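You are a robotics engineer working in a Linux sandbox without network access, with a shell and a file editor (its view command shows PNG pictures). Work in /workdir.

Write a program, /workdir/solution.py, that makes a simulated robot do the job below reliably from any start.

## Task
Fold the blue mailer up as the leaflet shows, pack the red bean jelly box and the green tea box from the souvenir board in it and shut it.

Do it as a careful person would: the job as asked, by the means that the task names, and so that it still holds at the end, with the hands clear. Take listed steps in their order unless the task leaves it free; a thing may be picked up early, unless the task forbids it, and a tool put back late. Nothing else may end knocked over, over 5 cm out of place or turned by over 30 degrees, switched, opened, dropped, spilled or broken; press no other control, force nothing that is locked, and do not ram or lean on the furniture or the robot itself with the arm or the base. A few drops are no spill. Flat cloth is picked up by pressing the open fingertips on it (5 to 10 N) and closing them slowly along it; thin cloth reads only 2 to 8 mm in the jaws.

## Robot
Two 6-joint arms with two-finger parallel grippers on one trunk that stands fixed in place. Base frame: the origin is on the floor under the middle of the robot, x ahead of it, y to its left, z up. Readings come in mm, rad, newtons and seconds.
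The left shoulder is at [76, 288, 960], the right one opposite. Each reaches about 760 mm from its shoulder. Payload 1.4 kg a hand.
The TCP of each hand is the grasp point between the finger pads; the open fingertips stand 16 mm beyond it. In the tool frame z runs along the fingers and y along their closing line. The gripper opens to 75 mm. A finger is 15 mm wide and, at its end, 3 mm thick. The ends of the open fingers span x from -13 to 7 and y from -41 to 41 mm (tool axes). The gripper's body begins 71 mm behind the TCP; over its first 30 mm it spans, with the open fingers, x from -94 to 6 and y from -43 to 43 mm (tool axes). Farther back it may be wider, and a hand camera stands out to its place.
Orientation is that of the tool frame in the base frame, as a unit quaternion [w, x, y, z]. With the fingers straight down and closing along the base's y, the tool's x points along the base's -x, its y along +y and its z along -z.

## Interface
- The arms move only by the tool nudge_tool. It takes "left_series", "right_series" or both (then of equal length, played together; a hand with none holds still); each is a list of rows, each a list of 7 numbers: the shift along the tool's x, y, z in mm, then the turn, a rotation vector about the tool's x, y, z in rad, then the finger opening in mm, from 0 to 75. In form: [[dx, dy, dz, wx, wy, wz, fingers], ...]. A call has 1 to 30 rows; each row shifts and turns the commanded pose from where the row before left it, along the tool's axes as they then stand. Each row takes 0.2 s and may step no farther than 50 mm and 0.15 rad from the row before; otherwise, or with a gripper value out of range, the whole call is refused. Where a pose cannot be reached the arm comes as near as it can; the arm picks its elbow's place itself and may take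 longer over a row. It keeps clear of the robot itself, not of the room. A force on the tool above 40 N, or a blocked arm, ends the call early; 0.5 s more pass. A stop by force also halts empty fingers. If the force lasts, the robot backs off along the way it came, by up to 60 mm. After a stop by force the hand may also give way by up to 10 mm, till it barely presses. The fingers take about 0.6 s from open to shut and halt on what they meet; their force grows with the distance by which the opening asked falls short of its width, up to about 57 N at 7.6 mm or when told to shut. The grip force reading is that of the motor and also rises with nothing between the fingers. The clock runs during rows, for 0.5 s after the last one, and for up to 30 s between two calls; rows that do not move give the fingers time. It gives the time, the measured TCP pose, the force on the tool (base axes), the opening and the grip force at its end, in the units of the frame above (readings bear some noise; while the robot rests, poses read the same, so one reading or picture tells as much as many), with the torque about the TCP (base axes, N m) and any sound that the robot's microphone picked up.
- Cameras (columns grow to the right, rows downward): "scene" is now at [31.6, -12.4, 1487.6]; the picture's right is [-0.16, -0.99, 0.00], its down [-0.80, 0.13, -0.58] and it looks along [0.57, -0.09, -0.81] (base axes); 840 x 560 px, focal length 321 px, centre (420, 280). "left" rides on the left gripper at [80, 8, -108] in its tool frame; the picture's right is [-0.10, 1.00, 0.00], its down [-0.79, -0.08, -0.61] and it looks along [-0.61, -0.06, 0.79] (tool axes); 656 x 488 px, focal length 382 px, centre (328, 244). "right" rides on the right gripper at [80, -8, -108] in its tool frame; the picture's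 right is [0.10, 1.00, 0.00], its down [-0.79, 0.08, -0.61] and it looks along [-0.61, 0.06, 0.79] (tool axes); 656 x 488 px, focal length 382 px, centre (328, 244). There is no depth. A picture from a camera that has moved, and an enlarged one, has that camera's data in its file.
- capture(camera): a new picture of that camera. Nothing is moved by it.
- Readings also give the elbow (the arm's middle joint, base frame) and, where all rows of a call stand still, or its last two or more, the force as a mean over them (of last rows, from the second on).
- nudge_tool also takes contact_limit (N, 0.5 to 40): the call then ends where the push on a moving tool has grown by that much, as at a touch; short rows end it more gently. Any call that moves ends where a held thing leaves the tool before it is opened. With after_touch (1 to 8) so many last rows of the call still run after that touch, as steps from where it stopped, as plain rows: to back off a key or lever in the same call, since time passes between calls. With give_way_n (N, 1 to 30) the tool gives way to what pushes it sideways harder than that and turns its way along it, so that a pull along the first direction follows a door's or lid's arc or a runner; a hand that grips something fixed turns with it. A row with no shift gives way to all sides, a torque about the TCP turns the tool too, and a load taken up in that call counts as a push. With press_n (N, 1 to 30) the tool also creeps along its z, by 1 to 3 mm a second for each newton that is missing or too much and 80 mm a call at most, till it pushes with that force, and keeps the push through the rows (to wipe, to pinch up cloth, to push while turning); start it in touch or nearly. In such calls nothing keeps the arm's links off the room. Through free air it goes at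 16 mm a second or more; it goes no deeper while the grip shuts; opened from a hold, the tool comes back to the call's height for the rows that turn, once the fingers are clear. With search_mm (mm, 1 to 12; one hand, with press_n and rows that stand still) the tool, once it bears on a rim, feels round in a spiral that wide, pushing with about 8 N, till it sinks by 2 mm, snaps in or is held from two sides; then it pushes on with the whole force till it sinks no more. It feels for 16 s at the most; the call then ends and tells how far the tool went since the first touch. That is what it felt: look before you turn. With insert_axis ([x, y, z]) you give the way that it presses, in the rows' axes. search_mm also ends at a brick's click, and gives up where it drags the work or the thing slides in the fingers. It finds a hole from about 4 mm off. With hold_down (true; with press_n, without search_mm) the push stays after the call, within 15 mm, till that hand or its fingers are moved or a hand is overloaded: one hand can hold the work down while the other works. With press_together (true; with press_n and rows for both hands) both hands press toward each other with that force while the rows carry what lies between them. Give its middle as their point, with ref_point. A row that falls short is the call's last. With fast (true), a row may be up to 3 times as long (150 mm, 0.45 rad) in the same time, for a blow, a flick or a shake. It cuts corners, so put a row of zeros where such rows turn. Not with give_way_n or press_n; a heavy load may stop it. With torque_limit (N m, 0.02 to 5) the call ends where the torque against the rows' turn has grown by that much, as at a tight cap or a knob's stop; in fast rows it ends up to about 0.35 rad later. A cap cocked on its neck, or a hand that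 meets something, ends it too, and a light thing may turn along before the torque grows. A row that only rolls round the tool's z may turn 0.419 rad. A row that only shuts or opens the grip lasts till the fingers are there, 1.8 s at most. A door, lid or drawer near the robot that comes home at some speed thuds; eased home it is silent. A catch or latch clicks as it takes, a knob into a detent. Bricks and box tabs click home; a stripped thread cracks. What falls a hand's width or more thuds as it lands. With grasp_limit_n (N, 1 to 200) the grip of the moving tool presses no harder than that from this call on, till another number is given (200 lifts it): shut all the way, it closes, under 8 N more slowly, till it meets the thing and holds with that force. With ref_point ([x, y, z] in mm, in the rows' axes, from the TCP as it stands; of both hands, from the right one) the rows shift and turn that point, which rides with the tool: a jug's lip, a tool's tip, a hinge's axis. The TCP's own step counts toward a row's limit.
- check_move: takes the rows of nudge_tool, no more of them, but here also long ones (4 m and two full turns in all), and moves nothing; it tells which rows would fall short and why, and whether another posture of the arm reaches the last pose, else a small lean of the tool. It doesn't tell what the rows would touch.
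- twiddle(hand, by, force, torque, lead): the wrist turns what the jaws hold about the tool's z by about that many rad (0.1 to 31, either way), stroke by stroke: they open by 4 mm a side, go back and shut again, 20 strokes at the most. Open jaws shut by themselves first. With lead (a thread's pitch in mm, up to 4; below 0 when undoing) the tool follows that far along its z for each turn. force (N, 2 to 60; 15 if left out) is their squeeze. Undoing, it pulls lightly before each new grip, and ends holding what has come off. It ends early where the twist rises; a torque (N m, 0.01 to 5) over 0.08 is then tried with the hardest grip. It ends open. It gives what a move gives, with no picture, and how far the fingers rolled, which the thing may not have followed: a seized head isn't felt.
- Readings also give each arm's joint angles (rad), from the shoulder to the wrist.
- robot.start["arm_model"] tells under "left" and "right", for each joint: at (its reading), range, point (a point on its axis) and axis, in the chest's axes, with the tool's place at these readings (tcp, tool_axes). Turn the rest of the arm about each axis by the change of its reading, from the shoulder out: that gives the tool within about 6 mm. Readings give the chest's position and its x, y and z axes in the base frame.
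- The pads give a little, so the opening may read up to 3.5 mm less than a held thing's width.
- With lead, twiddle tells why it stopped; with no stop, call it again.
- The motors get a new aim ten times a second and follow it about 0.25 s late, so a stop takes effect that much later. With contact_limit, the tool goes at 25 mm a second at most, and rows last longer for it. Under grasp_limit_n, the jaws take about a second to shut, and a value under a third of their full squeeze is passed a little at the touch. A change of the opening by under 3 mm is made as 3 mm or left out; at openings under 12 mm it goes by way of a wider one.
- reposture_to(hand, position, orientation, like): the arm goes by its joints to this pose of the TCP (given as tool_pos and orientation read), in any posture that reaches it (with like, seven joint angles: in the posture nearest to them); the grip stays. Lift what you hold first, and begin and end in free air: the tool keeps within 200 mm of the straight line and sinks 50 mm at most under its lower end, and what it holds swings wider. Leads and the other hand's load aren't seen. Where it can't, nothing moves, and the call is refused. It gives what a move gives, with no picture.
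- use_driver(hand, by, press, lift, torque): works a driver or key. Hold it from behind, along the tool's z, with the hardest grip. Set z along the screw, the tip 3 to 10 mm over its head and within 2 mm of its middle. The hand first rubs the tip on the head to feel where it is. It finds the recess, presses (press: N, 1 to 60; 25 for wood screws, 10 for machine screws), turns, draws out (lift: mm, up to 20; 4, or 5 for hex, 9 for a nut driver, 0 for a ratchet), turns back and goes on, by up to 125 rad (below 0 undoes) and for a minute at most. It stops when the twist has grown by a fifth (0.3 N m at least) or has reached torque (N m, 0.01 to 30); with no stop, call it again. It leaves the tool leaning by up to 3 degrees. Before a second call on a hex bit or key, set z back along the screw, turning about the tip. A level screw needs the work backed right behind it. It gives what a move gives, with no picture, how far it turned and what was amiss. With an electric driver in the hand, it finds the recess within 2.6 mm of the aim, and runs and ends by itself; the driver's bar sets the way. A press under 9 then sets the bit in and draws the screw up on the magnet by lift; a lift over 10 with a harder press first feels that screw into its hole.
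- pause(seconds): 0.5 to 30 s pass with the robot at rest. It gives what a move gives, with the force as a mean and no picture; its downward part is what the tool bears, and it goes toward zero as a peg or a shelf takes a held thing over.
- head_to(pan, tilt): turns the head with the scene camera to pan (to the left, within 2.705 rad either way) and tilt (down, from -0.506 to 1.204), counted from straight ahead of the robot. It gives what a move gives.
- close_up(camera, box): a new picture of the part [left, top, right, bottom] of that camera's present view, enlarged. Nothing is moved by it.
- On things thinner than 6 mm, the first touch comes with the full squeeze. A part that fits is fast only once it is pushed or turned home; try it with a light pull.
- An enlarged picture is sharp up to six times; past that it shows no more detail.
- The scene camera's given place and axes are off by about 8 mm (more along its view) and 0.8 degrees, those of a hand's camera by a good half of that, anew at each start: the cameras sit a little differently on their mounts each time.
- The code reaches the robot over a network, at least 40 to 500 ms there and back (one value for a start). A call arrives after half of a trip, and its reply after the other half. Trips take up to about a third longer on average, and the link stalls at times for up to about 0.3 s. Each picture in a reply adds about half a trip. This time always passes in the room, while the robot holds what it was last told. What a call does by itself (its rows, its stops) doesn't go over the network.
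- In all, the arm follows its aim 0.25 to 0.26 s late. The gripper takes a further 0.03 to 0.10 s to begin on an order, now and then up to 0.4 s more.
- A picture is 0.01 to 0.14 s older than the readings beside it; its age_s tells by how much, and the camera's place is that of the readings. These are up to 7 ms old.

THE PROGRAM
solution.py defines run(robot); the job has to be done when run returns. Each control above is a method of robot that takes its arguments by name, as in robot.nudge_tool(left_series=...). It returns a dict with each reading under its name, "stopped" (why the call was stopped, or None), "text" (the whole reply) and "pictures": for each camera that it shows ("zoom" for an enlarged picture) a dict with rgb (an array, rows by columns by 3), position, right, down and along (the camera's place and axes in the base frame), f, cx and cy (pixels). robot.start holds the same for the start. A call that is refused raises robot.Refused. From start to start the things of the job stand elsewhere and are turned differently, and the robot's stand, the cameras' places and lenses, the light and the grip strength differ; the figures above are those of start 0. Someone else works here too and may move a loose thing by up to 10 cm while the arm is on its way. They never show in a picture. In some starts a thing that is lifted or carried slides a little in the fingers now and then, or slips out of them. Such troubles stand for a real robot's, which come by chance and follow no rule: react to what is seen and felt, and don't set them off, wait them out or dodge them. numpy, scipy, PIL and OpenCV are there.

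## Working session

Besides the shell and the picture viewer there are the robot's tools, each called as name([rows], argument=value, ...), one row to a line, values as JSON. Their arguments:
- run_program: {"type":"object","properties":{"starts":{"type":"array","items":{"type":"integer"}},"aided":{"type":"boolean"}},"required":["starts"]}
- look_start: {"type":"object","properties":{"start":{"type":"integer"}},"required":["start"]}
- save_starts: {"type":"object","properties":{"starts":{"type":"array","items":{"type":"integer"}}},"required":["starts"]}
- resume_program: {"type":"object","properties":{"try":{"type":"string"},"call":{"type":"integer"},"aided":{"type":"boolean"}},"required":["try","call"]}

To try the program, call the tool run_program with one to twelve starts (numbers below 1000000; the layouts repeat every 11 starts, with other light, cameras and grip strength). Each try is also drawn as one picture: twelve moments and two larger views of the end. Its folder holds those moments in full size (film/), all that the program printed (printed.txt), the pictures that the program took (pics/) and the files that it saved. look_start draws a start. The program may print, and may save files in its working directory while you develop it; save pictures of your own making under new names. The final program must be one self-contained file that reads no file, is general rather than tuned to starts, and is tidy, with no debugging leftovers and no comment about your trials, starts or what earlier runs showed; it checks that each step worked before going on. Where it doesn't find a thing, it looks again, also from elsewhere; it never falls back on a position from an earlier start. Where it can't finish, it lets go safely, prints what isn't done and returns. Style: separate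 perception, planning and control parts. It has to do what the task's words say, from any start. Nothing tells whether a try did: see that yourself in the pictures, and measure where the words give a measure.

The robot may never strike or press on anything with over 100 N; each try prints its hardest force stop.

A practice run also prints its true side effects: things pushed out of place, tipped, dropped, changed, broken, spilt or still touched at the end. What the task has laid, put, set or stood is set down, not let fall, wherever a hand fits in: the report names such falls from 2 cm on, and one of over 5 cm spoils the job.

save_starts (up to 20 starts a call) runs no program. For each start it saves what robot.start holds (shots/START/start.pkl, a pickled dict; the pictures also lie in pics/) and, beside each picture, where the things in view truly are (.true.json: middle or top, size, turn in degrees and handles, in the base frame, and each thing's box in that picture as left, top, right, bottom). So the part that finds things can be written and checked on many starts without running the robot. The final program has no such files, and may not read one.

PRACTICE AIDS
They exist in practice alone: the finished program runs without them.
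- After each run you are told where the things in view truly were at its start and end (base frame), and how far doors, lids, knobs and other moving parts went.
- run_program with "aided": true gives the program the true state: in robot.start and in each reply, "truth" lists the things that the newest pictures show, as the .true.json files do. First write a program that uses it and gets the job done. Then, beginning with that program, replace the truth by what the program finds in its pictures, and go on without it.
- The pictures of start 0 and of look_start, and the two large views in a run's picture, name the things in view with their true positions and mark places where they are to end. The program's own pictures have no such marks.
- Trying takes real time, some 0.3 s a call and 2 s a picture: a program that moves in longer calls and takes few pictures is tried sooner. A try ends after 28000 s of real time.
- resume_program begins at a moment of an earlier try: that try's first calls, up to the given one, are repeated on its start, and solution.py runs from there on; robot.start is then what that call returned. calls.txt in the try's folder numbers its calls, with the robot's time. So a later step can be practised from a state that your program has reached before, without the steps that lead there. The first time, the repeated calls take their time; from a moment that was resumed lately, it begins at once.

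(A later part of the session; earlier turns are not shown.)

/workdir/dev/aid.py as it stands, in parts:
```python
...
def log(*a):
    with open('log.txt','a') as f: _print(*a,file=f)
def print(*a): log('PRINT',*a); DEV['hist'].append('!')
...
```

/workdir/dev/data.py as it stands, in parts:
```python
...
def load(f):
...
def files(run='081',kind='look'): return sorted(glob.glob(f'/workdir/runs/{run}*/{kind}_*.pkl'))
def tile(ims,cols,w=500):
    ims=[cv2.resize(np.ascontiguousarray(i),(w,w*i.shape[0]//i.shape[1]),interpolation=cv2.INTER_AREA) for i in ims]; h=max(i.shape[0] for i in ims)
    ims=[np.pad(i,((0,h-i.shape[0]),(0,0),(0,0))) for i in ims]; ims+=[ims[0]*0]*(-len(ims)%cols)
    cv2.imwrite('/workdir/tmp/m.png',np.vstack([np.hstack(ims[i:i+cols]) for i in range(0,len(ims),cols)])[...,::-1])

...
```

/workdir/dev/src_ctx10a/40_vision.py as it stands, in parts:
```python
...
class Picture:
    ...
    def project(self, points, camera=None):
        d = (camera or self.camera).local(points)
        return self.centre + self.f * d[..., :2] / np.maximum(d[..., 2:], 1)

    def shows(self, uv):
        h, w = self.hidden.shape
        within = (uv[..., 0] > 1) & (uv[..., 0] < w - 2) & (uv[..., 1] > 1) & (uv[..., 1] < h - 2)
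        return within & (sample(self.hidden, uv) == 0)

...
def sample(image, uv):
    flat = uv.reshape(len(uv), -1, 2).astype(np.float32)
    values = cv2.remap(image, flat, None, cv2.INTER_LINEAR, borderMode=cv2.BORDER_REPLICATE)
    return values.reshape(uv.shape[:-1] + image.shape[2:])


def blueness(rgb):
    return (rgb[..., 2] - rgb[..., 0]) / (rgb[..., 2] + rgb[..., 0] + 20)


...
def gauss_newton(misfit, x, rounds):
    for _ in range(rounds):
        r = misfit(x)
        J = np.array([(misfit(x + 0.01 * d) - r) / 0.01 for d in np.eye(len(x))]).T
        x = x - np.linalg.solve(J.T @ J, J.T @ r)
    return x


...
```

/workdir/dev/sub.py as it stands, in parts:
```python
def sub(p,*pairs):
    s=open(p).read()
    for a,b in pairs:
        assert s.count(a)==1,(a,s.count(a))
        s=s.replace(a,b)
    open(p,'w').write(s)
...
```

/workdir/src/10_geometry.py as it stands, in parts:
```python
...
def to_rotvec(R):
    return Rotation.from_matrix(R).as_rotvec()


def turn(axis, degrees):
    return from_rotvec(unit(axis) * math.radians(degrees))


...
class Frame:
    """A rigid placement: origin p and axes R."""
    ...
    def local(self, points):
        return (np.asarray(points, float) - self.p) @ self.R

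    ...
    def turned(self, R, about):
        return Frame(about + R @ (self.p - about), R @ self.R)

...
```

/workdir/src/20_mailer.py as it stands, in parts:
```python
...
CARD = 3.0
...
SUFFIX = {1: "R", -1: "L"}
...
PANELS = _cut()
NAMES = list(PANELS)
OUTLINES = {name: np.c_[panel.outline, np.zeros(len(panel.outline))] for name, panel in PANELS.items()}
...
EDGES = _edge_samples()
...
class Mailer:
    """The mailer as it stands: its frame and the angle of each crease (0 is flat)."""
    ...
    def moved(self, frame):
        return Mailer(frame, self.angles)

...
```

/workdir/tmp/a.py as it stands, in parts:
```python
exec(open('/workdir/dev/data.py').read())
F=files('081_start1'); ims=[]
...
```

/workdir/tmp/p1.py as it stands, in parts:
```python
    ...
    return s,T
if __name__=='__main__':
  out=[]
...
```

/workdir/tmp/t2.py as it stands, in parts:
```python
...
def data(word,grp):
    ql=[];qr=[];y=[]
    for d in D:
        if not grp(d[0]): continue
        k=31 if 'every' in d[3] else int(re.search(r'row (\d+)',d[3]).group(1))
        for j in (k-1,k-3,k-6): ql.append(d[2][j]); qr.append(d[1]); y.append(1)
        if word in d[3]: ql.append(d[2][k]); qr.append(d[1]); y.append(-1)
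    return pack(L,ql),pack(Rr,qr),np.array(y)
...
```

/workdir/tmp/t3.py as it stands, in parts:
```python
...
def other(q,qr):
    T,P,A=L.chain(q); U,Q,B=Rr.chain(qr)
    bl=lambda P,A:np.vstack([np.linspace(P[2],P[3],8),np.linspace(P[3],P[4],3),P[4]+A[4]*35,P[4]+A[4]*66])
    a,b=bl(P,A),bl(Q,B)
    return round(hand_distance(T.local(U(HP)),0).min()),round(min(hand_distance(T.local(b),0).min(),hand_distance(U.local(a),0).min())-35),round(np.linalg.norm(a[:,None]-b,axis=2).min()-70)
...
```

View /workdir/tmp/m.png

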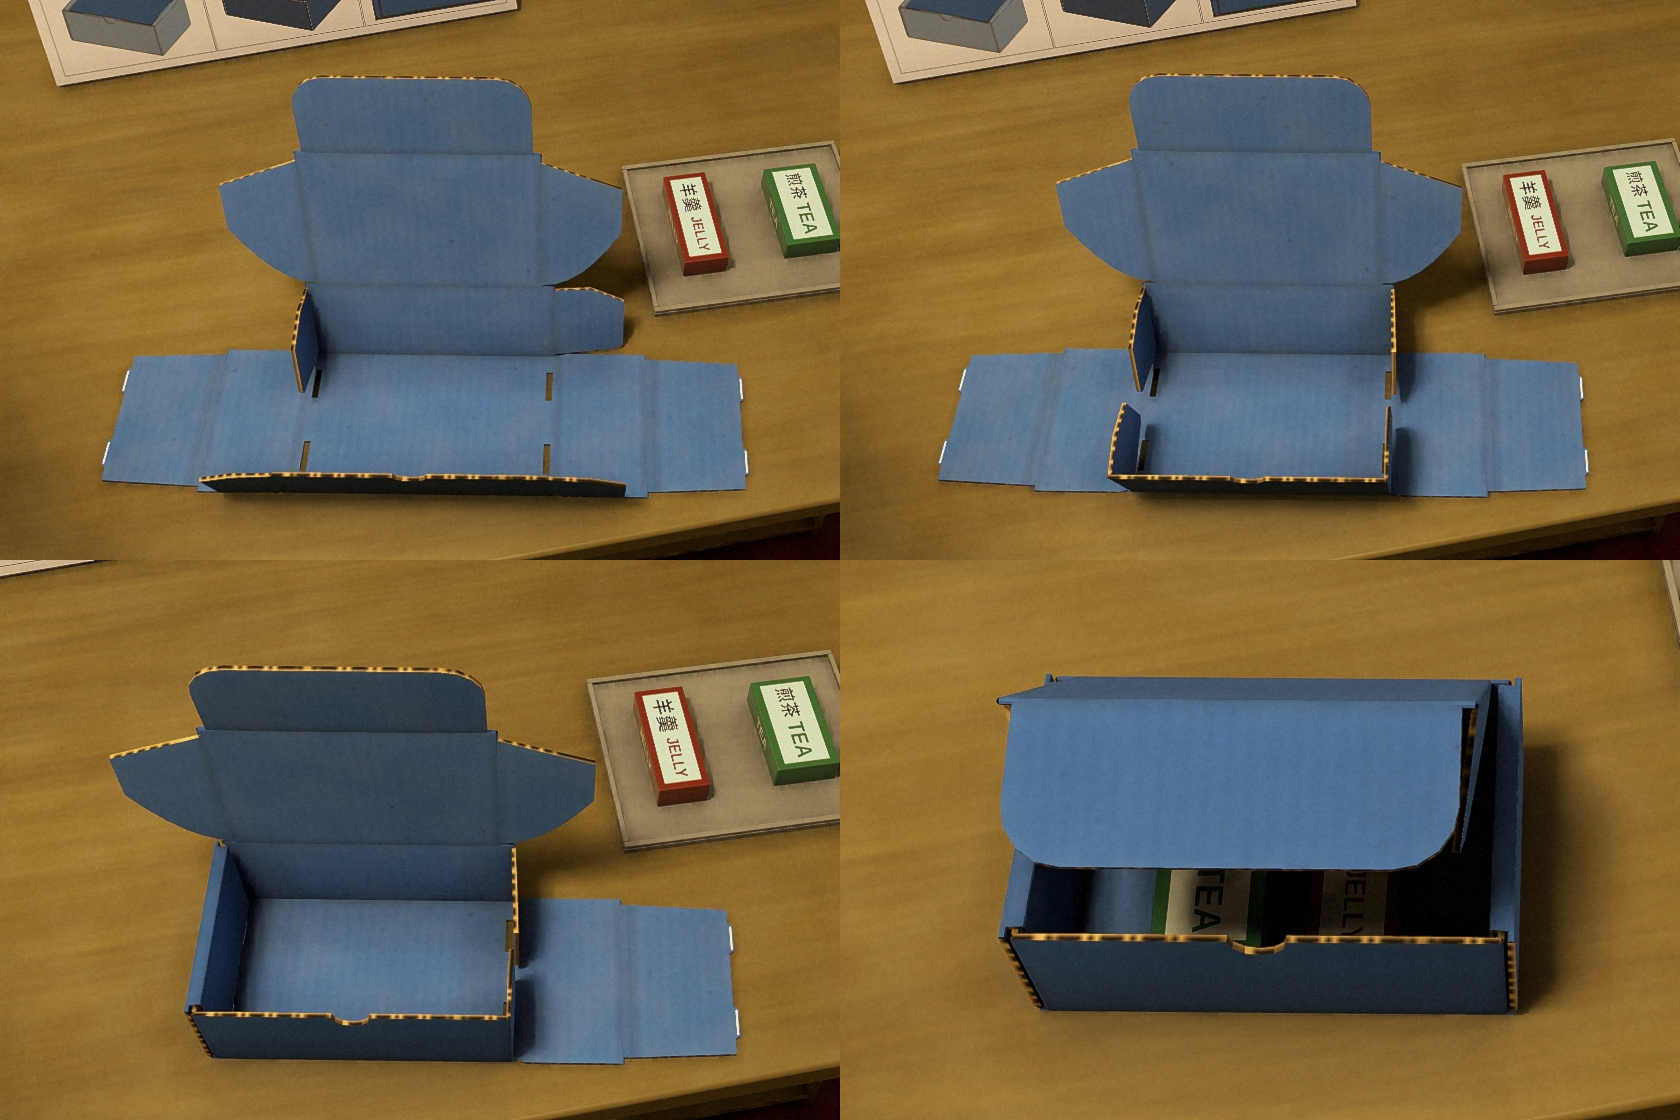

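```bash
cd /workdir && cat > src/44_tracker.py <<'E'
def _cut_map():
    image = np.full((430, 470), -1, np.int32)
    for k, panel in enumerate(PANELS.values()):
        cv2.fillPoly(image, [np.round(panel.outline - CUT_CORNER).astype(np.int32)], k)
    return image


CUT_CORNER = np.array([-235, -130])
CUT_MAP = _cut_map()
Borders = namedtuple("Borders", "panel points uv normals lengths ends")       # `ends`: the blue ends there, else only the shade changes


def reshaped(mailer, change):
    """The mailer shifted, turned and with each crease bent by so much more."""
    frame = Frame(mailer.frame.p + (*change[:2], 0), turn(Z, change[2]) @ mailer.frame.R)
    return Mailer(frame, {name: mailer.angles[name] + by for name, by in zip(NAMES[1:], change[3:])})


def stacked(mailer):
    return np.array([frame.p for frame in mailer.panels.values()]), np.array([frame.R for frame in mailer.panels.values()])


class MailerFit:
    """Fits the mailer's place and creases to its silhouette, its cut edges and the changes of shade in a picture."""

    PROBE = 2.0
    WIDTH = 5.0             # a millimetre of border counts as much as so many square millimetres of silhouette

    def __init__(self, picture, likely):
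        self.picture, self.likely = picture, likely
        self.scale = picture.f / picture.camera.local(likely[0].frame.p)[2]
        red, _, blue = picture.rgb.transpose(2, 0, 1)
        card = np.clip((blue - red - 0.1 * (blue + red)) / (0.1 * (blue + red) + 6), -1, 1) * (picture.hidden == 0)
        self.maps = cv2.GaussianBlur(np.dstack([card, np.log(blue + 15)]), (0, 0), 0.9)
        self.coarse = cv2.resize(card, None, fx=0.5, fy=0.5, interpolation=cv2.INTER_AREA)

    def _first_hits(self, eyes, axes, uv):
        """Which panel each pixel shows (-1 for none), and how far away."""
        picture = self.picture
        rays = (axes.transpose(0, 2, 1) @ picture.camera.R @ np.c_[(uv - picture.centre) / picture.f, np.ones(len(uv))].T).astype(np.float32)
        depth = (np.sign(eyes[:, 2:]) * CARD / 2 - eyes[:, 2:]).astype(np.float32) / (rays[:, 2] + 1e-9)
        x, y = ((eyes[:, k:k + 1] - CUT_CORNER[k]).astype(np.float32) + rays[:, k] * depth for k in (0, 1))
        hit = cv2.remap(CUT_MAP, x, y, cv2.INTER_NEAREST, borderMode=cv2.BORDER_REPLICATE) == np.arange(len(NAMES))[:, None]
        depth = np.where(hit, depth, np.inf)
        return np.where(hit.any(0), depth.argmin(0), -1), depth.min(0)

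    def borders(self, mailer, edges):
        """The visible edges of the card's faces."""
        picture = self.picture
        origins, axes = stacked(mailer)
        eyes = np.einsum("ki,kij->kj", picture.camera.p - origins, axes)
        panel = edges[:, 0].astype(int)
        sight = eyes[panel] - np.c_[edges[:, 1:3], np.zeros(len(edges))]
        cut = (edges[:, 5] == 0) & ((sight[:, :2] * edges[:, 3:5]).sum(1) > 0.4 * np.linalg.norm(sight, axis=1))
        face = np.sign(np.r_[sight[:, 2], -sight[cut, 2]])
        edges, panel, cut = (np.concatenate([a, a[cut]]) for a in (edges, panel, cut))
        points = np.c_[edges[:, 1:3], face * CARD / 2]
        world = origins[panel] + np.einsum("nij,nj->ni", axes[panel], points)
        uv = picture.project(world)
        along = picture.project(world + axes[panel, :, 1] * edges[:, 3:4] - axes[panel, :, 0] * edges[:, 4:5]) - uv
        lengths = np.linalg.norm(along, axis=1) + 1e-9
        normals = along[:, ::-1] * [-1, 1] * (face / lengths)[:, None]
        probes = np.vstack([uv + normals * (self.PROBE + 1) * k for k in (-1, 0, 1)])
        (within, on, beyond), (_, depth, _) = (a.reshape(3, -1) for a in self._first_hits(eyes, axes, probes))
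        ends = cut | (beyond < 0)
        bent = np.abs((axes[within, :, 2] * axes[beyond, :, 2]).sum(1)) < 0.85
        good = ((on == panel) | (depth > picture.camera.local(world)[:, 2] - 5)) & (within >= 0) & (ends | bent) & picture.shows(uv)
        return Borders(panel[good], points[good], uv[good], normals[good], lengths[good] / self.scale, ends[good])

    def evidence(self, borders, offsets):
        """How clearly (up to 1) the picture shows each border so many pixels beyond its place."""
        lines = borders.uv[:, None] + borders.normals[:, None] * offsets[:, None]
        a, b = (sample(self.maps, lines + borders.normals[:, None] * self.PROBE * k) for k in (-1, 1))
        shade = np.tanh(np.abs(a[..., 1] - b[..., 1]) / 0.25) * np.clip(np.minimum(a[..., 0], b[..., 0]) + 0.7, 0, 1)
        return np.where(borders.ends[:, None], (a[..., 0] - b[..., 0]) / 2, shade)

    def score(self, mailer):
        mask = np.zeros(self.coarse.shape, np.uint8)
        outlines = mailer.outlines()
        corners = np.vstack(outlines)
        for polygon in np.split((self.picture.project(corners) * 4 - 2).astype(np.int32), np.cumsum([len(o) for o in outlines])[:-1]):
            cv2.fillPoly(mask, [polygon], 1, shift=3)
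        total = cv2.mean(self.coarse, mask)[0] * cv2.countNonZero(mask) * (2 / self.scale) ** 2
        borders = self.borders(mailer, EDGES[::2])
        if len(borders.uv):
            total += 10 * self.WIDTH * (borders.lengths * np.where(borders.ends, 1, 0.4)) @ (self.evidence(borders, np.zeros(1))[:, 0] - 0.3)
        surprise = np.min([[abs(mailer.angles[name] - other.angles[name]) for name in NAMES[1:]] for other in self.likely], 0)
        return total - 25 * np.log1p((surprise / 4) ** 2).sum() - 50 * max(0, mailer.frame.p[2] - 2 - corners[:, 2].min())

    def placed(self, mailer):
        for step in (12, 4, 1.5):
            for direction in np.eye(3, len(NAMES) + 2) * [[1], [1], [0.35]]:
                mailer = max((reshaped(mailer, direction * step * k) for k in range(-4, 5)), key=self.score)
        return mailer

    def creased(self, mailer):
        for name in NAMES[1:]:
            if not name.startswith("top"):
                names = (name, PANELS[name].parent)[:1 + name.startswith("inner")]
                angles = np.arange(-30 + mailer.angles[name] % 3, 125, 3)
                mailer = max([mailer] + [mailer.bent(dict.fromkeys(names, angle)) for angle in angles], key=self.score)
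        return mailer

    def refined(self, mailer):
        """Also tells what share of the blue's ends lies where it should."""
        start, change, share = mailer, np.zeros(len(NAMES) + 2), 0
        for reach in (8, 5, 3, 3):
            borders = self.borders(mailer, EDGES)
            if borders.ends.sum() < 20:
                break
            offsets = np.arange(-reach, reach + 0.1, 0.25)
            evidence = self.evidence(borders, offsets)
            best = np.argmax(evidence - 0.1 * (offsets / reach) ** 2, 1)
            found = np.clip(evidence.max(1) - 0.2, 0, 0.5) * (np.abs(offsets[best]) < reach)
            weights = np.sqrt(found * borders.lengths * np.where(borders.ends, 1, 0.2))
            targets = borders.uv + borders.normals * offsets[best, None]
            share = np.average((found > 0.1) & (np.abs(offsets[best]) < 2), weights=borders.lengths * borders.ends)

            def misfit(change):
                origins, axes = stacked(reshaped(start, change))
                uv = self.picture.project(origins[borders.panel] + np.einsum("nij,nj->ni", axes[borders.panel], borders.points))
                r = ((uv - targets) * borders.normals).sum(1) * 3 / reach
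                return np.r_[weights * r / (1 + r ** 2) ** 0.25, change / 3]

            change = gauss_newton(misfit, change, 2)
            mailer = reshaped(start, change)
        return mailer, share

    def best(self):
        mailer = max((self.refined(self.creased(self.placed(other)))[0] for other in self.likely), key=self.score)
        return self.refined(self.creased(self.placed(mailer)))


E
sed -i 's/np.full((430, 470), -1, np.int32)/np.full((430, 470), 255, np.uint8)/' src/44_tracker.py
cat > dev/trk.py <<'E'
exec(open('/workdir/dev/data.py').read())
from multiprocessing import Pool
def one(a):
    f,prev=a; d=load(f); t=time.process_time(); T=d['true']
    likely=[d['guess']]
    if prev: e=pickle.load(open(prev,'rb')); e=e.get('seen') or e['true']; likely.append(Mailer(Frame([*e[0][:2],d['guess'].frame.p[2]],e[1]),e[2]))
    fit=MailerFit(d['p'],likely); m,share=fit.best(); T=T.moved(Frame([*T.frame.p[:2],m.frame.p[2]],T.frame.R))
    e=np.r_[T.frame.local(m.frame.p)[:2],np.degrees(to_rotvec(m.frame.R@T.frame.R.T)[2]),[m.angles[n]-T.angles[n] for n in NAMES[1:]]]
    return dict(f=f,e=e,share=share,t=time.process_time()-t,last=d['last'],m=(m.frame.p,m.frame.R,m.angles),true=T.angles,gain=fit.score(m)-fit.score(fit.refined(T)[0]),fresh=d['fresh'])
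if __name__=='__main__':
    F=files(sys.argv[1]); A=[(f,p if os.path.dirname(p)==os.path.dirname(f) else None) for f,p in zip(F,['']+F)][::int(sys.argv[2]) if len(sys.argv)>2 else 1]
    with Pool(2) as P: R=P.map(one,A,1)
    pickle.dump(R,open('/workdir/tmp/trk.pkl','wb')); N=['x','y','yaw']+NAMES[1:]; E=np.array([r['e'] for r in R])
    print(len(R),'t',np.mean([r['t'] for r in R]),'share',np.percentile([r['share'] for r in R],[0,5,50])*100)
    print(' '.join(f'{n}:{np.median(e):.1f}/{np.percentile(abs(e),90):.1f}' for n,e in zip(N,E.T)))
    lim=np.array([2.5,2.5,1]+[15 if n[:3] in('top','inn') else 6 for n in N[3:]]); k=0
    for i,r in enumerate(R):
        if (abs(r['e'])>lim).any():
            k+=1
            if k<=30: print(i,r['f'].split('runs/')[1][:-4].replace('start','').replace('look_',''),*r['last'],f"sh{r['share']:.2f} g{r['gain']:.0f}",' '.join(f"{n}{'' if n in r['fresh'] or n in N[:3] else '?'}={r['true'].get(n,0):.0f}{e:+.0f}" for n,e,l in zip(N,r['e'],lim) if abs(e)>l))
    print('bad',k)
E
OMP_NUM_THREADS=1 python dev/trk.py 081 5
```

```text
43 t 4.115725959720931 share [57.7 68.1 81.6]
x:-0.4/1.0 y:1.3/2.2 yaw:0.0/0.3 front:-0.9/2.4 back:0.2/3.2 lid:1.4/3.1 tuck:-1.1/3.4 fearR:-0.5/3.6 bearR:-0.7/6.1 outerR:-2.6/4.2 topR:1.7/3.4 innerR:1.6/7.5 wingR:-0.3/2.7 fearL:-0.7/7.3 bearL:0.0/8.5 outerL:-1.8/3.5 topL:1.9/3.4 innerL:1.7/2.8 wingL:-0.4/4.6
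6 081_1/0274 ~ sh0.68 g235 wingL=0-6
8 081_1/0631 pack-green sh0.70 g-104 innerR?=98-16 fearL=90-13 bearL?=90-12
13 081_2/0580 rais-R sh0.77 g23 fearL=90-11 bearL=90-9 topL=81+20
14 081_2/0780 fold-wingR sh0.71 g600 innerR?=98-24 fearL=90-12
23 081_5/0561 roll-R sh0.75 g275 bearR?=90-9 topR?=81-78 innerR?=98-96 fearL=90-8 bearL=90-9
24 081_5/0756 bend-tuck sh0.70 g-1791 y=0+22 front=89-43 tuck=65-9 fearR?=90-8 bearR?=90+8 outerR?=90+6 topL=82+20
25 081_6/0083 rais-tuck sh0.92 g-147 front?=22-10
26 081_6/0214 ~ sh0.76 g282 y=0+8 back=73+7 bearR?=-8+8 outerR?=1-14
28 081_6/0549 roll-L sh0.85 g49 bearL=90-15
29 081_6/0703 pack-green sh0.71 g3 bearR?=90-6
30 081_6/0904 tuck-lid sh0.70 g119 wingL=99-19
35 081_8/0510 roll-L sh0.91 g145 fearL=90-13 bearL=90-13
36 081_8/0669 ~ sh0.81 g99 fearR?=90-6 bearR?=90-9 fearL?=90-6
37 081_8/0853 bend-tuck sh0.75 g-37 bearL?=90-6
bad 14
```

```bash
cd /workdir && cat > dev/show.py <<'E'
exec(open('/workdir/dev/data.py').read())
R=pickle.load(open('/workdir/tmp/trk.pkl','rb')); ims=[]
for i in map(int,sys.argv[1:]):
    r=R[i]; d=load(r['f']); m=Mailer(Frame(*r['m'][:2]),r['m'][2]); T=d['true']; T=T.moved(Frame([*T.frame.p[:2],m.frame.p[2]],T.frame.R)); fit=MailerFit(d['p'],[T])
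    im=cv2.resize((255*(d['raw']/255)**.7).astype(np.uint8),None,fx=2,fy=2,interpolation=cv2.INTER_CUBIC)
    for mm,cols in ((m,((255,0,0),(255,0,255))),(T,((0,255,0),(255,255,255)))):
        b=fit.borders(mm,EDGES)
        for uv,e in zip(b.uv,b.ends): cv2.circle(im,tuple(((uv+.5)*32-8).astype(int).tolist()),20,cols[0 if e else 1],-1,cv2.LINE_AA,4)
    lo=np.maximum(b.uv.min(0)*2-20,0).astype(int); hi=(b.uv.max(0)*2+20).astype(int); ims.append(im[lo[1]:hi[1],lo[0]:hi[0]])
tile(ims,min(2,len(ims)),900)
E
python dev/show.py 26 24
```

```text
(no output)
```

View /workdir/tmp/m.png

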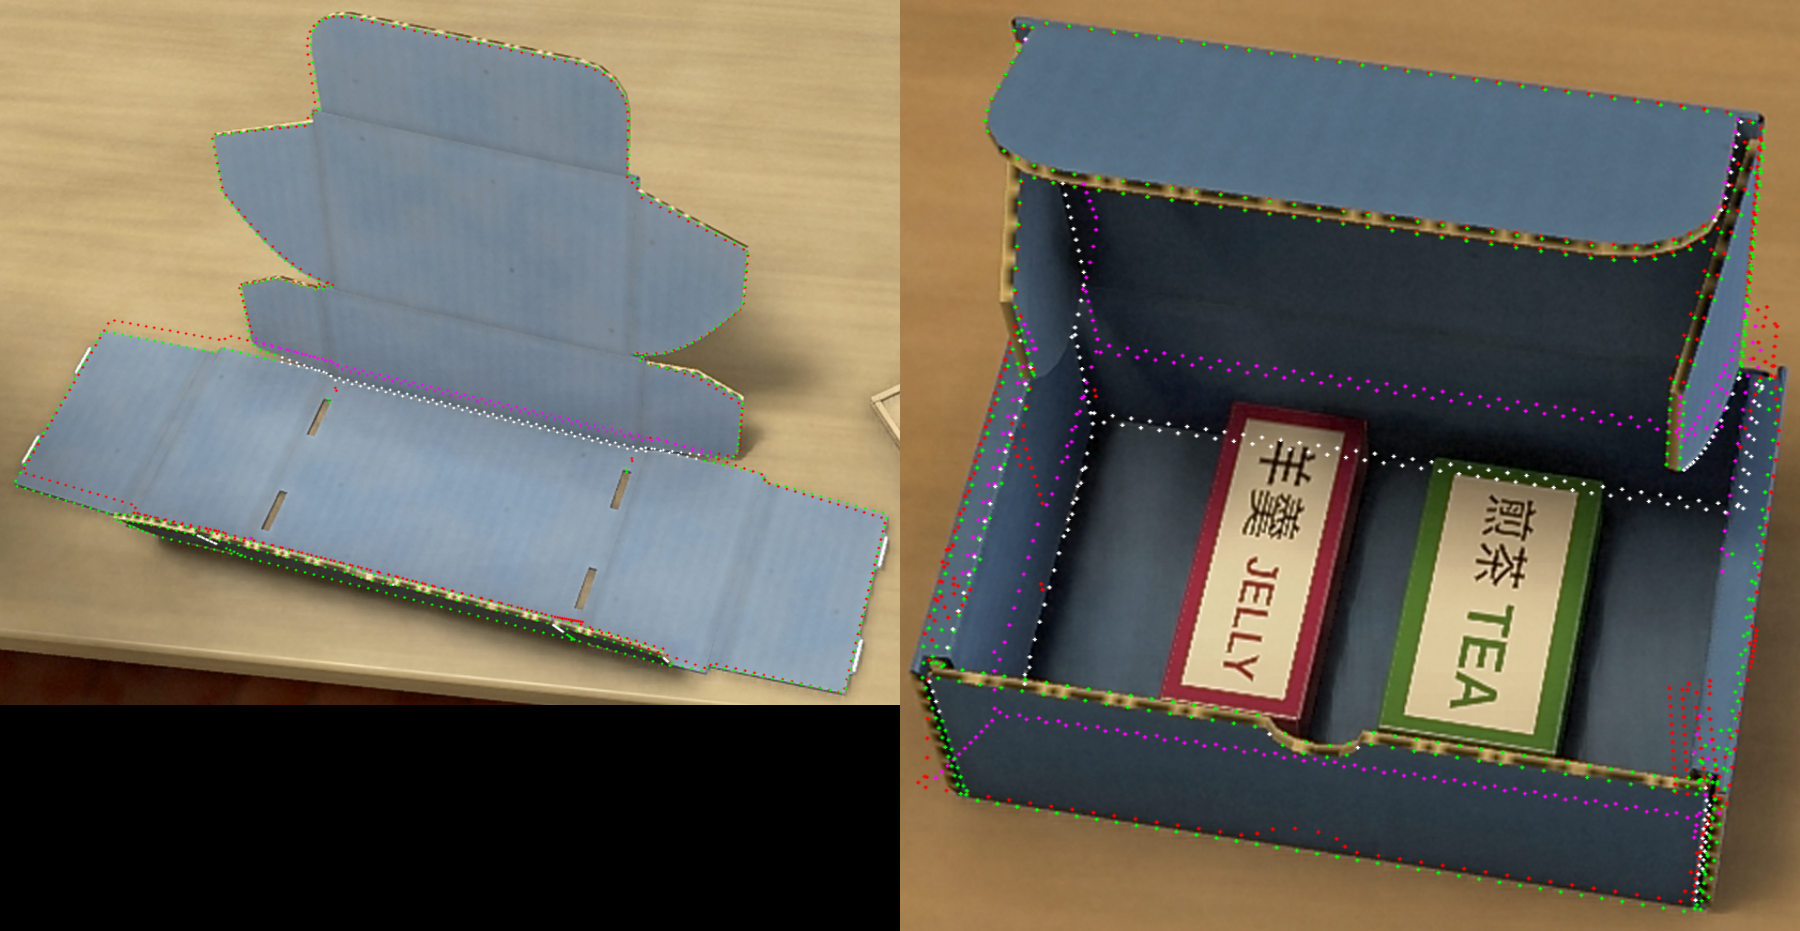

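```bash
cd /workdir && cat dev/sub.py && cat > tmp/a.py <<'E'
exec(open('/workdir/dev/data.py').read())
for s in range(10):
    F=files(f'081_start{s}')
    for f in F:
        e=pickle.load(open(f,'rb'))
        if e['true'][2]['front']>70 and e['true'][2]['back']>60 and abs(e['true'][1][0,0])<.35: break
    else: continue
    d=load(f); T=d['true']; p=d['p']
    def col(P): return np.median(sample(p.rgb,p.project(P)),0).round().astype(int)
    xs=np.arange(-70,70,5.)
    print(s,'floor',col(T.frame([(x,20,3) for x in xs])),'lid',col(T.panels['lid']([(x,170,0) for x in xs])),'front',col(T.panels['front']([(x,-75,-1.5) for x in xs])),'cut',col(T.panels['front']([(x,-122,0) for x in xs])),'table',col(T.frame([(x,-90,0) for x in xs])),col(T.frame([(-250,x/2,0) for x in xs])))
E
python tmp/a.py
```

```text
def sub(p,*pairs):
    s=open(p).read()
    for a,b in pairs:
        assert s.count(a)==1,(a,s.count(a))
        s=s.replace(a,b)
    open(p,'w').write(s)
def cut(p,a,b,new):
    s=open(p).read(); i=s.index(a); j=s.index(b,i) if b else len(s); open(p,'w').write(s[:i]+new+s[j:])
0 floor [ 75 100 135] lid [ 57  76 102] front [29 38 52] cut [99 81 52] table [143 109  54] [140 104  48]
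1 floor [ 92 121 149] lid [ 70  90 110] front [17 17 14] cut [117  85  38] table [143 108  49] [146 109  44]
2 floor [ 81  99 122] lid [56 67 81] front [18 18 20] cut [118  87  55] table [131  86  76] [124  79  69]
3 floor [ 87 108 120] lid [61 75 83] front [14 15 16] cut [94 70 51] table [166 121  63] [174 126  60]
5 floor [ 66  87 105] lid [47 62 73] front [14 15 15] cut [80 59 25] table [128  88  46] [131  88  44]
6 floor [111 134 157] lid [ 85 102 118] front [27 26 22] cut [137 114  70] table [178 150 100] [135 109  68]
8 floor [ 75  91 124] lid [49 59 80] front [16 18 22] cut [92 80 54] table [133 106  53] [125  97  42]
9 floor [ 91 111 130] lid [61 74 85] front [37 27 21] cut [123  88  60] table [106  65  56] [109  62  52]
```

```bash
cd /workdir && python - <<'E'
exec(open('dev/sub.py').read())
p='src/44_tracker.py'
cut(p,'def reshaped','def stacked','''def plausible(frame, angles):
    """The nearest shape that the card can have: nothing bends into the table, and a rolled wall squares the box."""
    angles = dict(angles)
    for s in SUFFIX.values():
        if angles["outer" + s] > 80 and angles["top" + s] + angles["inner" + s] > 160:
            angles |= {"outer" + s: 90, "top" + s: 83, "inner" + s: 96, "fear" + s: 90, "bear" + s: 90, "front": 88.5, "back": 89}
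    slope = {"floor": 0}
    for name in NAMES[1:]:
        angles[name] = max(angles[name], -slope[PANELS[name].parent])
        slope[name] = slope[PANELS[name].parent] + angles[name]
    return Mailer(frame, angles)


def reshaped(mailer, change, names=()):
    """The mailer shifted, turned and with these creases bent by so much more."""
    frame = Frame(mailer.frame.p + (*change[:2], 0), turn(Z, change[2]) @ mailer.frame.R)
    return plausible(frame, mailer.angles | {name: mailer.angles[name] + by for name, by in zip(names, change[3:])})


''')
sub(p,('''        card = np.clip((blue - red - 0.1 * (blue + red)) / (0.1 * (blue + red) + 6), -1, 1) * (picture.hidden == 0)
''','''        bluish = picture.rgb[blueness(picture.rgb) >= min(0.05, blueness(picture.rgb).max())]
        card = np.clip((blue - red - (np.median(blueness(bluish)) - 0.13) * (blue + red)) / (0.08 * (blue + red) + 6), -1, 1)
        unlit = np.clip(4 - 12 * picture.rgb.max(2) / np.percentile(bluish[:, 2], 80), -1, 0.5)
        card = np.maximum(card, unlit) * (picture.hidden == 0)
'''),
(''' - 50 * max(0, mailer.frame.p[2] - 2 - corners[:, 2].min())''',''),
('''[mailer.bent(dict.fromkeys(names, angle)) for angle in angles]''','''[plausible(mailer.frame, mailer.angles | dict.fromkeys(names, a)) for a in angles]'''),
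('''        start, change, share = mailer, np.zeros(len(NAMES) + 2), 0
''','''        names = [name for name in NAMES[1:] if abs(mailer.angles[name]) > 1]
        start, change, share = mailer, np.zeros(len(names) + 3), 0
'''),
('stacked(reshaped(start, change))','stacked(reshaped(start, change, names))'),
('mailer = reshaped(start, change)','mailer = reshaped(start, change, names)'),
('"panel points uv normals lengths ends"','"panel points world uv normals lengths ends"'),
('points[good], uv[good]','points[good], world[good], uv[good]'))
cut(p,'    def placed','    def creased','''    def placed(self, mailer):
        """Searches the neighbourhood for the place at which most of the low ends of the blue are found."""
        borders = self.borders(mailer, EDGES)
        world, normals, lengths = (a[borders.ends][::2] for a in (borders.world, borders.normals * (self.PROBE + 1), borders.lengths))
        if not len(world):
            return mailer
        weights = lengths * np.exp((mailer.frame.p[2] - world[:, 2]) / 70)
        shifts = np.array(list(product(np.arange(-42, 43, 2), repeat=2)))
        best, change = -np.inf, None
        for yaw in np.arange(-7, 8):
            points = Frame().turned(turn(Z, yaw), mailer.frame.p)(world)
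            uv = self.picture.project(points)
            uv = uv + np.tensordot(shifts, [self.picture.project(points + way) - uv for way in (X, Y)], 1)
            scores = (sample(self.maps[..., 0], uv - normals) - sample(self.maps[..., 0], uv + normals)) @ weights
            if scores.max() > best:
                best, change = scores.max(), (*shifts[scores.argmax()], yaw)
        return reshaped(mailer, change)

''')
E
OMP_NUM_THREADS=1 python dev/trk.py 081 3
```

```text
71 t 4.372201754098589 share [57.5 66.7 85.2]
x:-0.2/1.2 y:0.2/1.3 yaw:-0.0/0.3 front:0.2/2.9 back:0.0/1.5 lid:0.0/2.6 tuck:-0.1/3.0 fearR:0.1/3.8 bearR:0.0/2.5 outerR:0.0/1.7 topR:0.1/4.5 innerR:-0.1/23.1 wingR:0.0/2.6 fearL:0.0/2.6 bearL:0.5/2.4 outerL:0.0/1.4 topL:0.0/10.4 innerL:0.0/10.0 wingL:-0.0/3.8
8 081_1/0112 rais-tuck sh0.75 g303 front=24-16
9 081_1/0207 fold-the sh0.79 g1650 front=78-24
13 081_1/0598 pack-red sh0.70 g1082 innerR?=98-25
14 081_1/0724 fold-wingR sh0.65 g213 innerR?=98-25
15 081_1/0840 tuck-lid sh0.68 g1115 lid=67+54 tuck=103-37 wingR?=98-36
23 081_2/0732 fold-wingL sh0.72 g540 innerR?=98-24 topL=93-19
24 081_2/0852 tuck-lid sh0.69 g341 tuck=65+14 topR?=81-17 innerR?=98-36
27 081_3/0183 fold-the sh0.80 g1505 front?=80-16 fearR?=-1+28
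36 081_5/0295 fold-bearR sh0.84 g270 wingL=0-6
37 081_5/0412 rais-L sh0.85 g154 wingL=0-6
39 081_5/0622 pack-green sh0.67 g134 bearR?=90-8 innerR?=98-23 topL=81-67 innerL=98-80
40 081_5/0756 bend-tuck sh0.74 g-389 tuck=65+44 innerR?=98-21
47 081_6/0580 rais-R sh0.88 g476 innerL=99-27
50 081_6/0904 tuck-lid sh0.76 g1416 lid=70+21 tuck=102-19 topR?=92-27 innerR?=87-23 topL=90-20 innerL=89-20 wingL=99-26
59 081_8/0593 roll-R sh0.79 g687 innerR?=100-21
60 081_8/0669 ~ sh0.62 g1172 topL=89-83 innerL=90-84
61 081_8/0779 fold-wingL sh0.70 g313 topR?=80-17 innerR?=100-39
62 081_8/0890 tuck-lid sh0.80 g1028 lid=64+68 tuck=104-38 innerR?=99-24
bad 18
```

```bash
cd /workdir && sed -i 's/tile(ims,min(2,len(ims)),900)/tile(ims,min(2,len(ims)),750)/' dev/show.py && python dev/show.py 50 62 9 8
```

```text
(no output)
```

View /workdir/tmp/m.png

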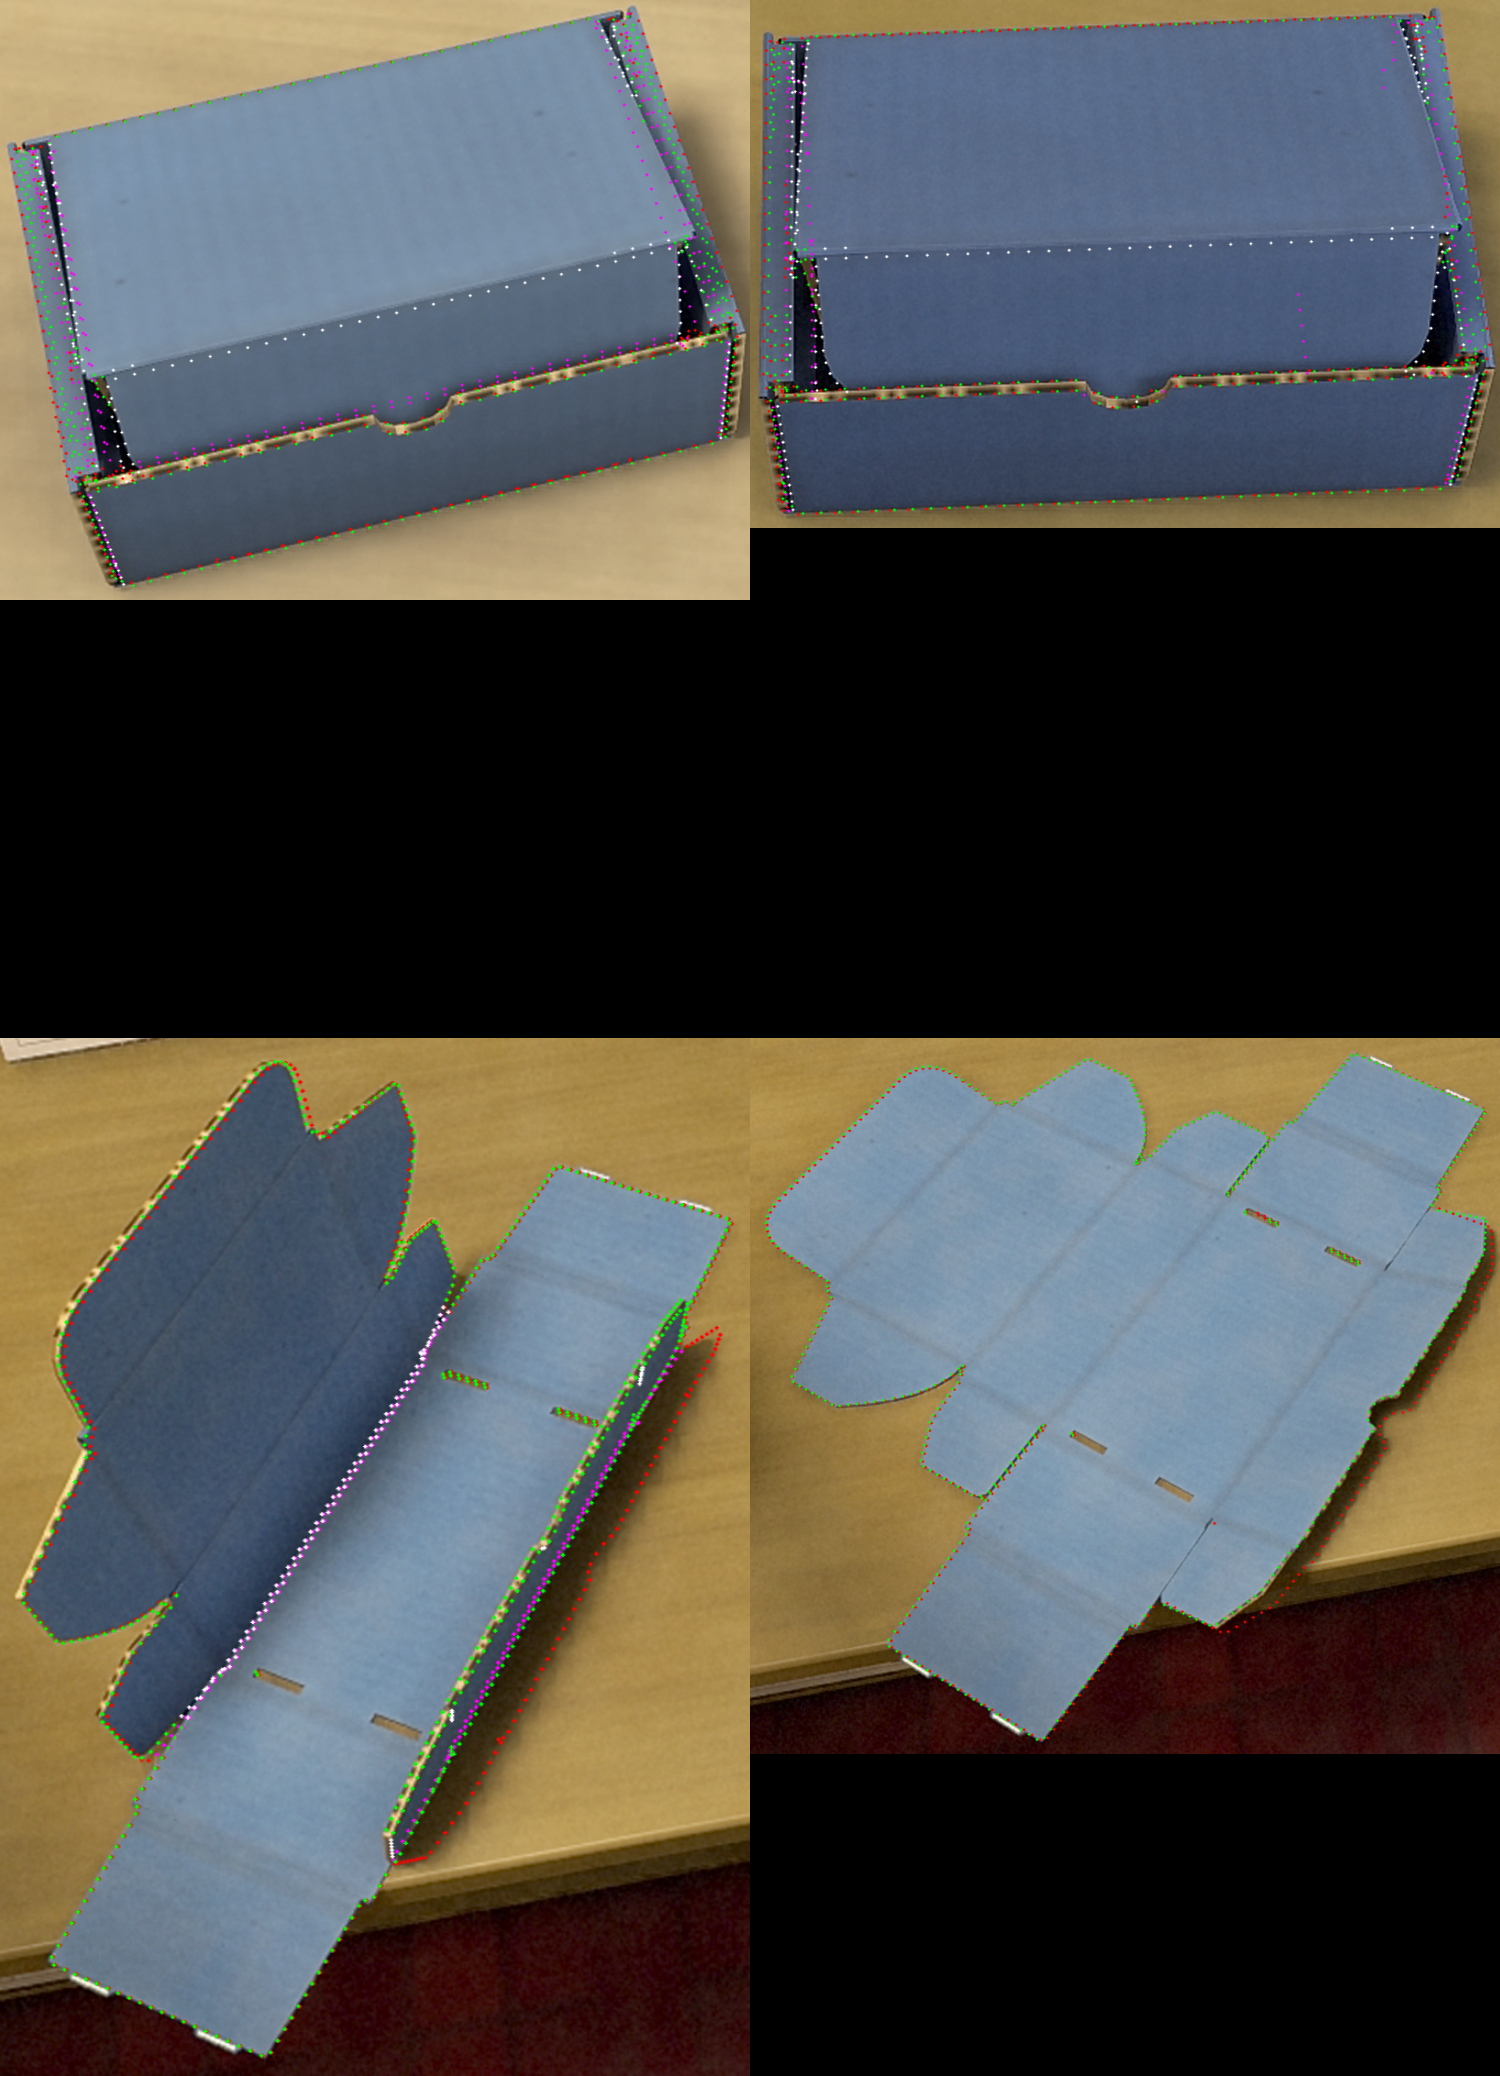

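```bash
cd /workdir && python - <<'E'
exec(open('dev/sub.py').read())
p='src/44_tracker.py'
sub(p,('''        if angles["outer" + s] > 80 and angles["top" + s] + angles["inner" + s] > 160:
''','''        if angles["outer" + s] > ROLLED:
'''),
('''"front": 88.5, "back": 89}
''','''"front": 88.5, "back": 89}
            angles["lid"] = min(angles["lid"], 91)
'''),
('CUT_MAP = _cut_map()\n','CUT_MAP = _cut_map()\nROLLED = 78               # a side wall that is not rolled over the ears springs back to less than this\n'),
('''        unlit = np.clip(4 - 12 * picture.rgb.max(2) / np.percentile(bluish[:, 2], 80), -1, 0.5)
        card = np.maximum(card, unlit) * (picture.hidden == 0)
        self.maps = cv2.GaussianBlur(np.dstack([card, np.log(blue + 15)]), (0, 0), 0.9)
''','''        card = np.maximum(card, -1.5 * picture.rgb.max(2) / np.percentile(bluish[:, 2], 80)) * (picture.hidden == 0)
        self.probe = max(2.0, 1.6 * self.scale)
        self.maps = cv2.GaussianBlur(np.dstack([card, np.log(blue + 15)]), (0, 0), 0.45 * self.probe)
'''),
('    PROBE = 2.0\n',''),
('(np.sign(eyes[:, 2:]) * CARD / 2 - eyes[:, 2:]).astype(np.float32)','-eyes[:, 2:].astype(np.float32)'),
('normals * (self.PROBE + 1) * k','normals * self.probe * 1.5 * k'),
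('self.PROBE * k','self.probe * k'),('(self.PROBE + 1), b','self.probe * 1.5, b'),
('/ 0.25) * np.clip','/ 0.12) * np.clip'),
('lengths ends"','lengths ends inner"'),('/ self.scale, ends[good])','/ self.scale, ends[good], beyond[good] >= 0)'),
('''        outlines = mailer.outlines()
''','''        outlines = [frame(OUTLINES[name] + Z * math.copysign(CARD / 2, frame.local(self.picture.camera.p)[2])) for name, frame in mailer.panels.items()]
'''),
('(borders.lengths * np.where(borders.ends, 1, 0.4))','(borders.lengths * borders.inner * np.where(borders.ends, 1, 0.5))'),
('for reach in (8, 5, 3, 3):','for reach in self.probe * np.array([4, 2.5, 1.5, 1.5]):'),
('offsets = np.arange(-reach, reach + 0.1, 0.25)','offsets = np.linspace(-reach, reach, 25)'),
('(np.abs(offsets[best]) < 2)','(np.abs(offsets[best]) < self.probe)'),
('''            if not name.startswith("top"):
''','''            if not name.startswith("top") and name in loose(mailer):
'''),
('[name for name in NAMES[1:] if abs(mailer.angles[name]) > 1]','[name for name in loose(mailer) if abs(mailer.angles[name]) > 1]'),
('def reshaped','''def loose(mailer):
    """The creases that no rolled wall holds."""
    return [name for name in NAMES[1:] if name not in held(mailer.angles)]


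def reshaped'''))
cut(p,'def plausible','    slope = {"floor"','''def held(angles):
    """The angles at which rolled side walls hold the creases round them."""
    fixed = {}
    for s in SUFFIX.values():
        if angles["outer" + s] > ROLLED:
            fixed |= {"outer" + s: 90, "top" + s: 83, "inner" + s: 96, "fear" + s: 90, "bear" + s: 90, "front": 88.5, "back": 89}
    return fixed


def plausible(frame, angles):
    """The nearest shape that the card can have."""
    angles = angles | held(angles) | {"lid": min(angles["lid"], 91)}
''')
E
OMP_NUM_THREADS=1 python dev/trk.py 081 1
```

```text
213 t 4.037413452347417 share [47.7 63.3 80.7]
x:-0.2/0.9 y:0.1/1.0 yaw:-0.0/0.3 front:0.4/2.1 back:0.0/1.6 lid:0.0/2.4 tuck:0.0/3.1 fearR:0.4/2.0 bearR:0.0/1.3 outerR:0.0/0.5 topR:0.1/2.0 innerR:0.0/2.2 wingR:0.0/3.1 fearL:0.1/1.2 bearL:0.5/1.9 outerL:0.0/0.7 topL:0.0/6.3 innerL:0.0/6.0 wingL:-0.1/4.4
45 081_1/0840 tuck-lid sh0.74 g426 lid=67+24 wingR?=98-12
46 081_1/0854 shut-lid sh0.72 g585 wingR?=98-12 wingL=101-24
73 081_2/0891 tuck-lid sh0.82 g363 tuck=103+8 wingR?=101-16
74 081_2/0905 shut-lid sh0.60 g582 tuck=88+16 wingR?=101-9 wingL=98-15
82 081_3/0218 fold-the sh0.81 g-301 y=0+3
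108 081_5/0295 fold-bearR sh0.75 g42 wingL=0-6
109 081_5/0334 fold-fearL sh0.73 g242 wingL=0-6
111 081_5/0412 rais-L sh0.88 g131 wingL=0-6
113 081_5/0489 roll-L sh0.76 g82 wingL=0-6
121 081_5/0793 tuck-lid sh0.64 g416 tuck=105+8 wingR?=99-13 wingL=97+15
122 081_5/0805 shut-lid sh0.68 g634 tuck=88+20 wingR?=99-15 wingL=97-9
149 081_6/0869 tuck-lid sh0.48 g187 tuck=68+34
150 081_6/0904 tuck-lid sh0.65 g210 lid=70+21 wingL=99-28
151 081_6/0918 shut-lid sh0.58 g346 wingR?=101-22 wingL=99-15
158 081_8/0063 rais-fearL sh0.85 g-157 fearL=21+7
186 081_8/0890 tuck-lid sh0.74 g583 lid=64+27 wingR?=99-33 wingL=98-13
187 081_8/0904 shut-lid sh0.59 g215 tuck=88+27 wingR?=98-6 wingL=98-12
192 081_9/0115 rais-tuck sh0.75 g-47 tuck=21+44
bad 18
```

```bash
cd /workdir && cat > dev/why.py <<'E'
exec(open('/workdir/dev/data.py').read())
R=pickle.load(open('/workdir/tmp/trk.pkl','rb'))
for i in map(int,sys.argv[1:]):
    r=R[i]; d=load(r['f']); m=Mailer(Frame(*r['m'][:2]),r['m'][2]); T=plausible(m.frame,d['true'].angles); fit=MailerFit(d['p'],[T,m])
    for mm in (m,T):
        b=fit.borders(mm,EDGES); e=25*b.lengths*b.inner*np.where(b.ends,1,.5)*(fit.evidence(b,np.zeros(1))[:,0]-.3)
        print(i,round(fit.score(mm)),round(e.sum()),' '.join(f"{n}{'ES'[k]}:{s.sum()}/{e[s].sum():.0f}" for j,n in enumerate(NAMES) for k in (0,1) for s in [(b.panel==j)&b.inner&(b.ends!=k)] if abs(e[s].sum())>25))
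E
python dev/why.py 45 186 149; python dev/show.py 149 192 
```

```text
45 24977 1635 frontE:72/862 lidE:4/-40 lidS:75/389 tuckS:37/233 fearRE:14/-119 fearRS:17/25 bearRE:15/-135 topRS:39/214 innerRS:23/185 wingRS:29/122 fearLE:14/-95 bearLE:13/-88 topLS:23/71 innerLS:24/57
45 24291 1154 frontE:72/862 lidS:47/89 tuckS:51/396 fearRE:14/-119 fearRS:17/25 bearRE:15/-135 topRS:26/142 innerRS:9/67 wingRE:11/-50 fearLE:13/-90 bearLE:11/-73 topLS:8/51 innerLS:6/39
186 26234 2079 frontE:72/998 frontS:23/36 lidE:4/-47 lidS:75/422 tuckS:36/251 fearRE:14/-85 bearRE:13/-93 outerRS:8/38 topRS:23/85 innerRS:22/93 wingRS:23/67 fearLE:14/-81 bearLE:14/-126 topLS:23/149 innerLS:29/194 wingLS:34/210
186 25008 1078 frontE:72/998 frontS:25/32 lidE:4/-33 lidS:47/-62 tuckS:55/109 fearRE:14/-85 bearRE:12/-85 topRS:12/75 innerRS:10/74 wingRE:4/-47 fearLE:14/-81 bearLE:14/-126 topLS:19/132 innerLS:22/143 wingLS:10/43
149 19648 833 frontE:72/225 frontS:25/26 lidE:2/-40 lidS:40/158 tuckS:79/385 fearRE:14/-96 topRS:11/69 innerRS:17/54 fearLE:15/-84 bearLE:15/-147 topLS:22/109 innerLS:26/151 wingLE:16/75
149 19410 517 frontE:72/225 frontS:25/26 tuckS:43/287 fearRE:14/-96 topRS:7/58 innerRS:14/52 fearLE:15/-84 bearLE:14/-136 topLS:22/111 innerLS:22/154
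```

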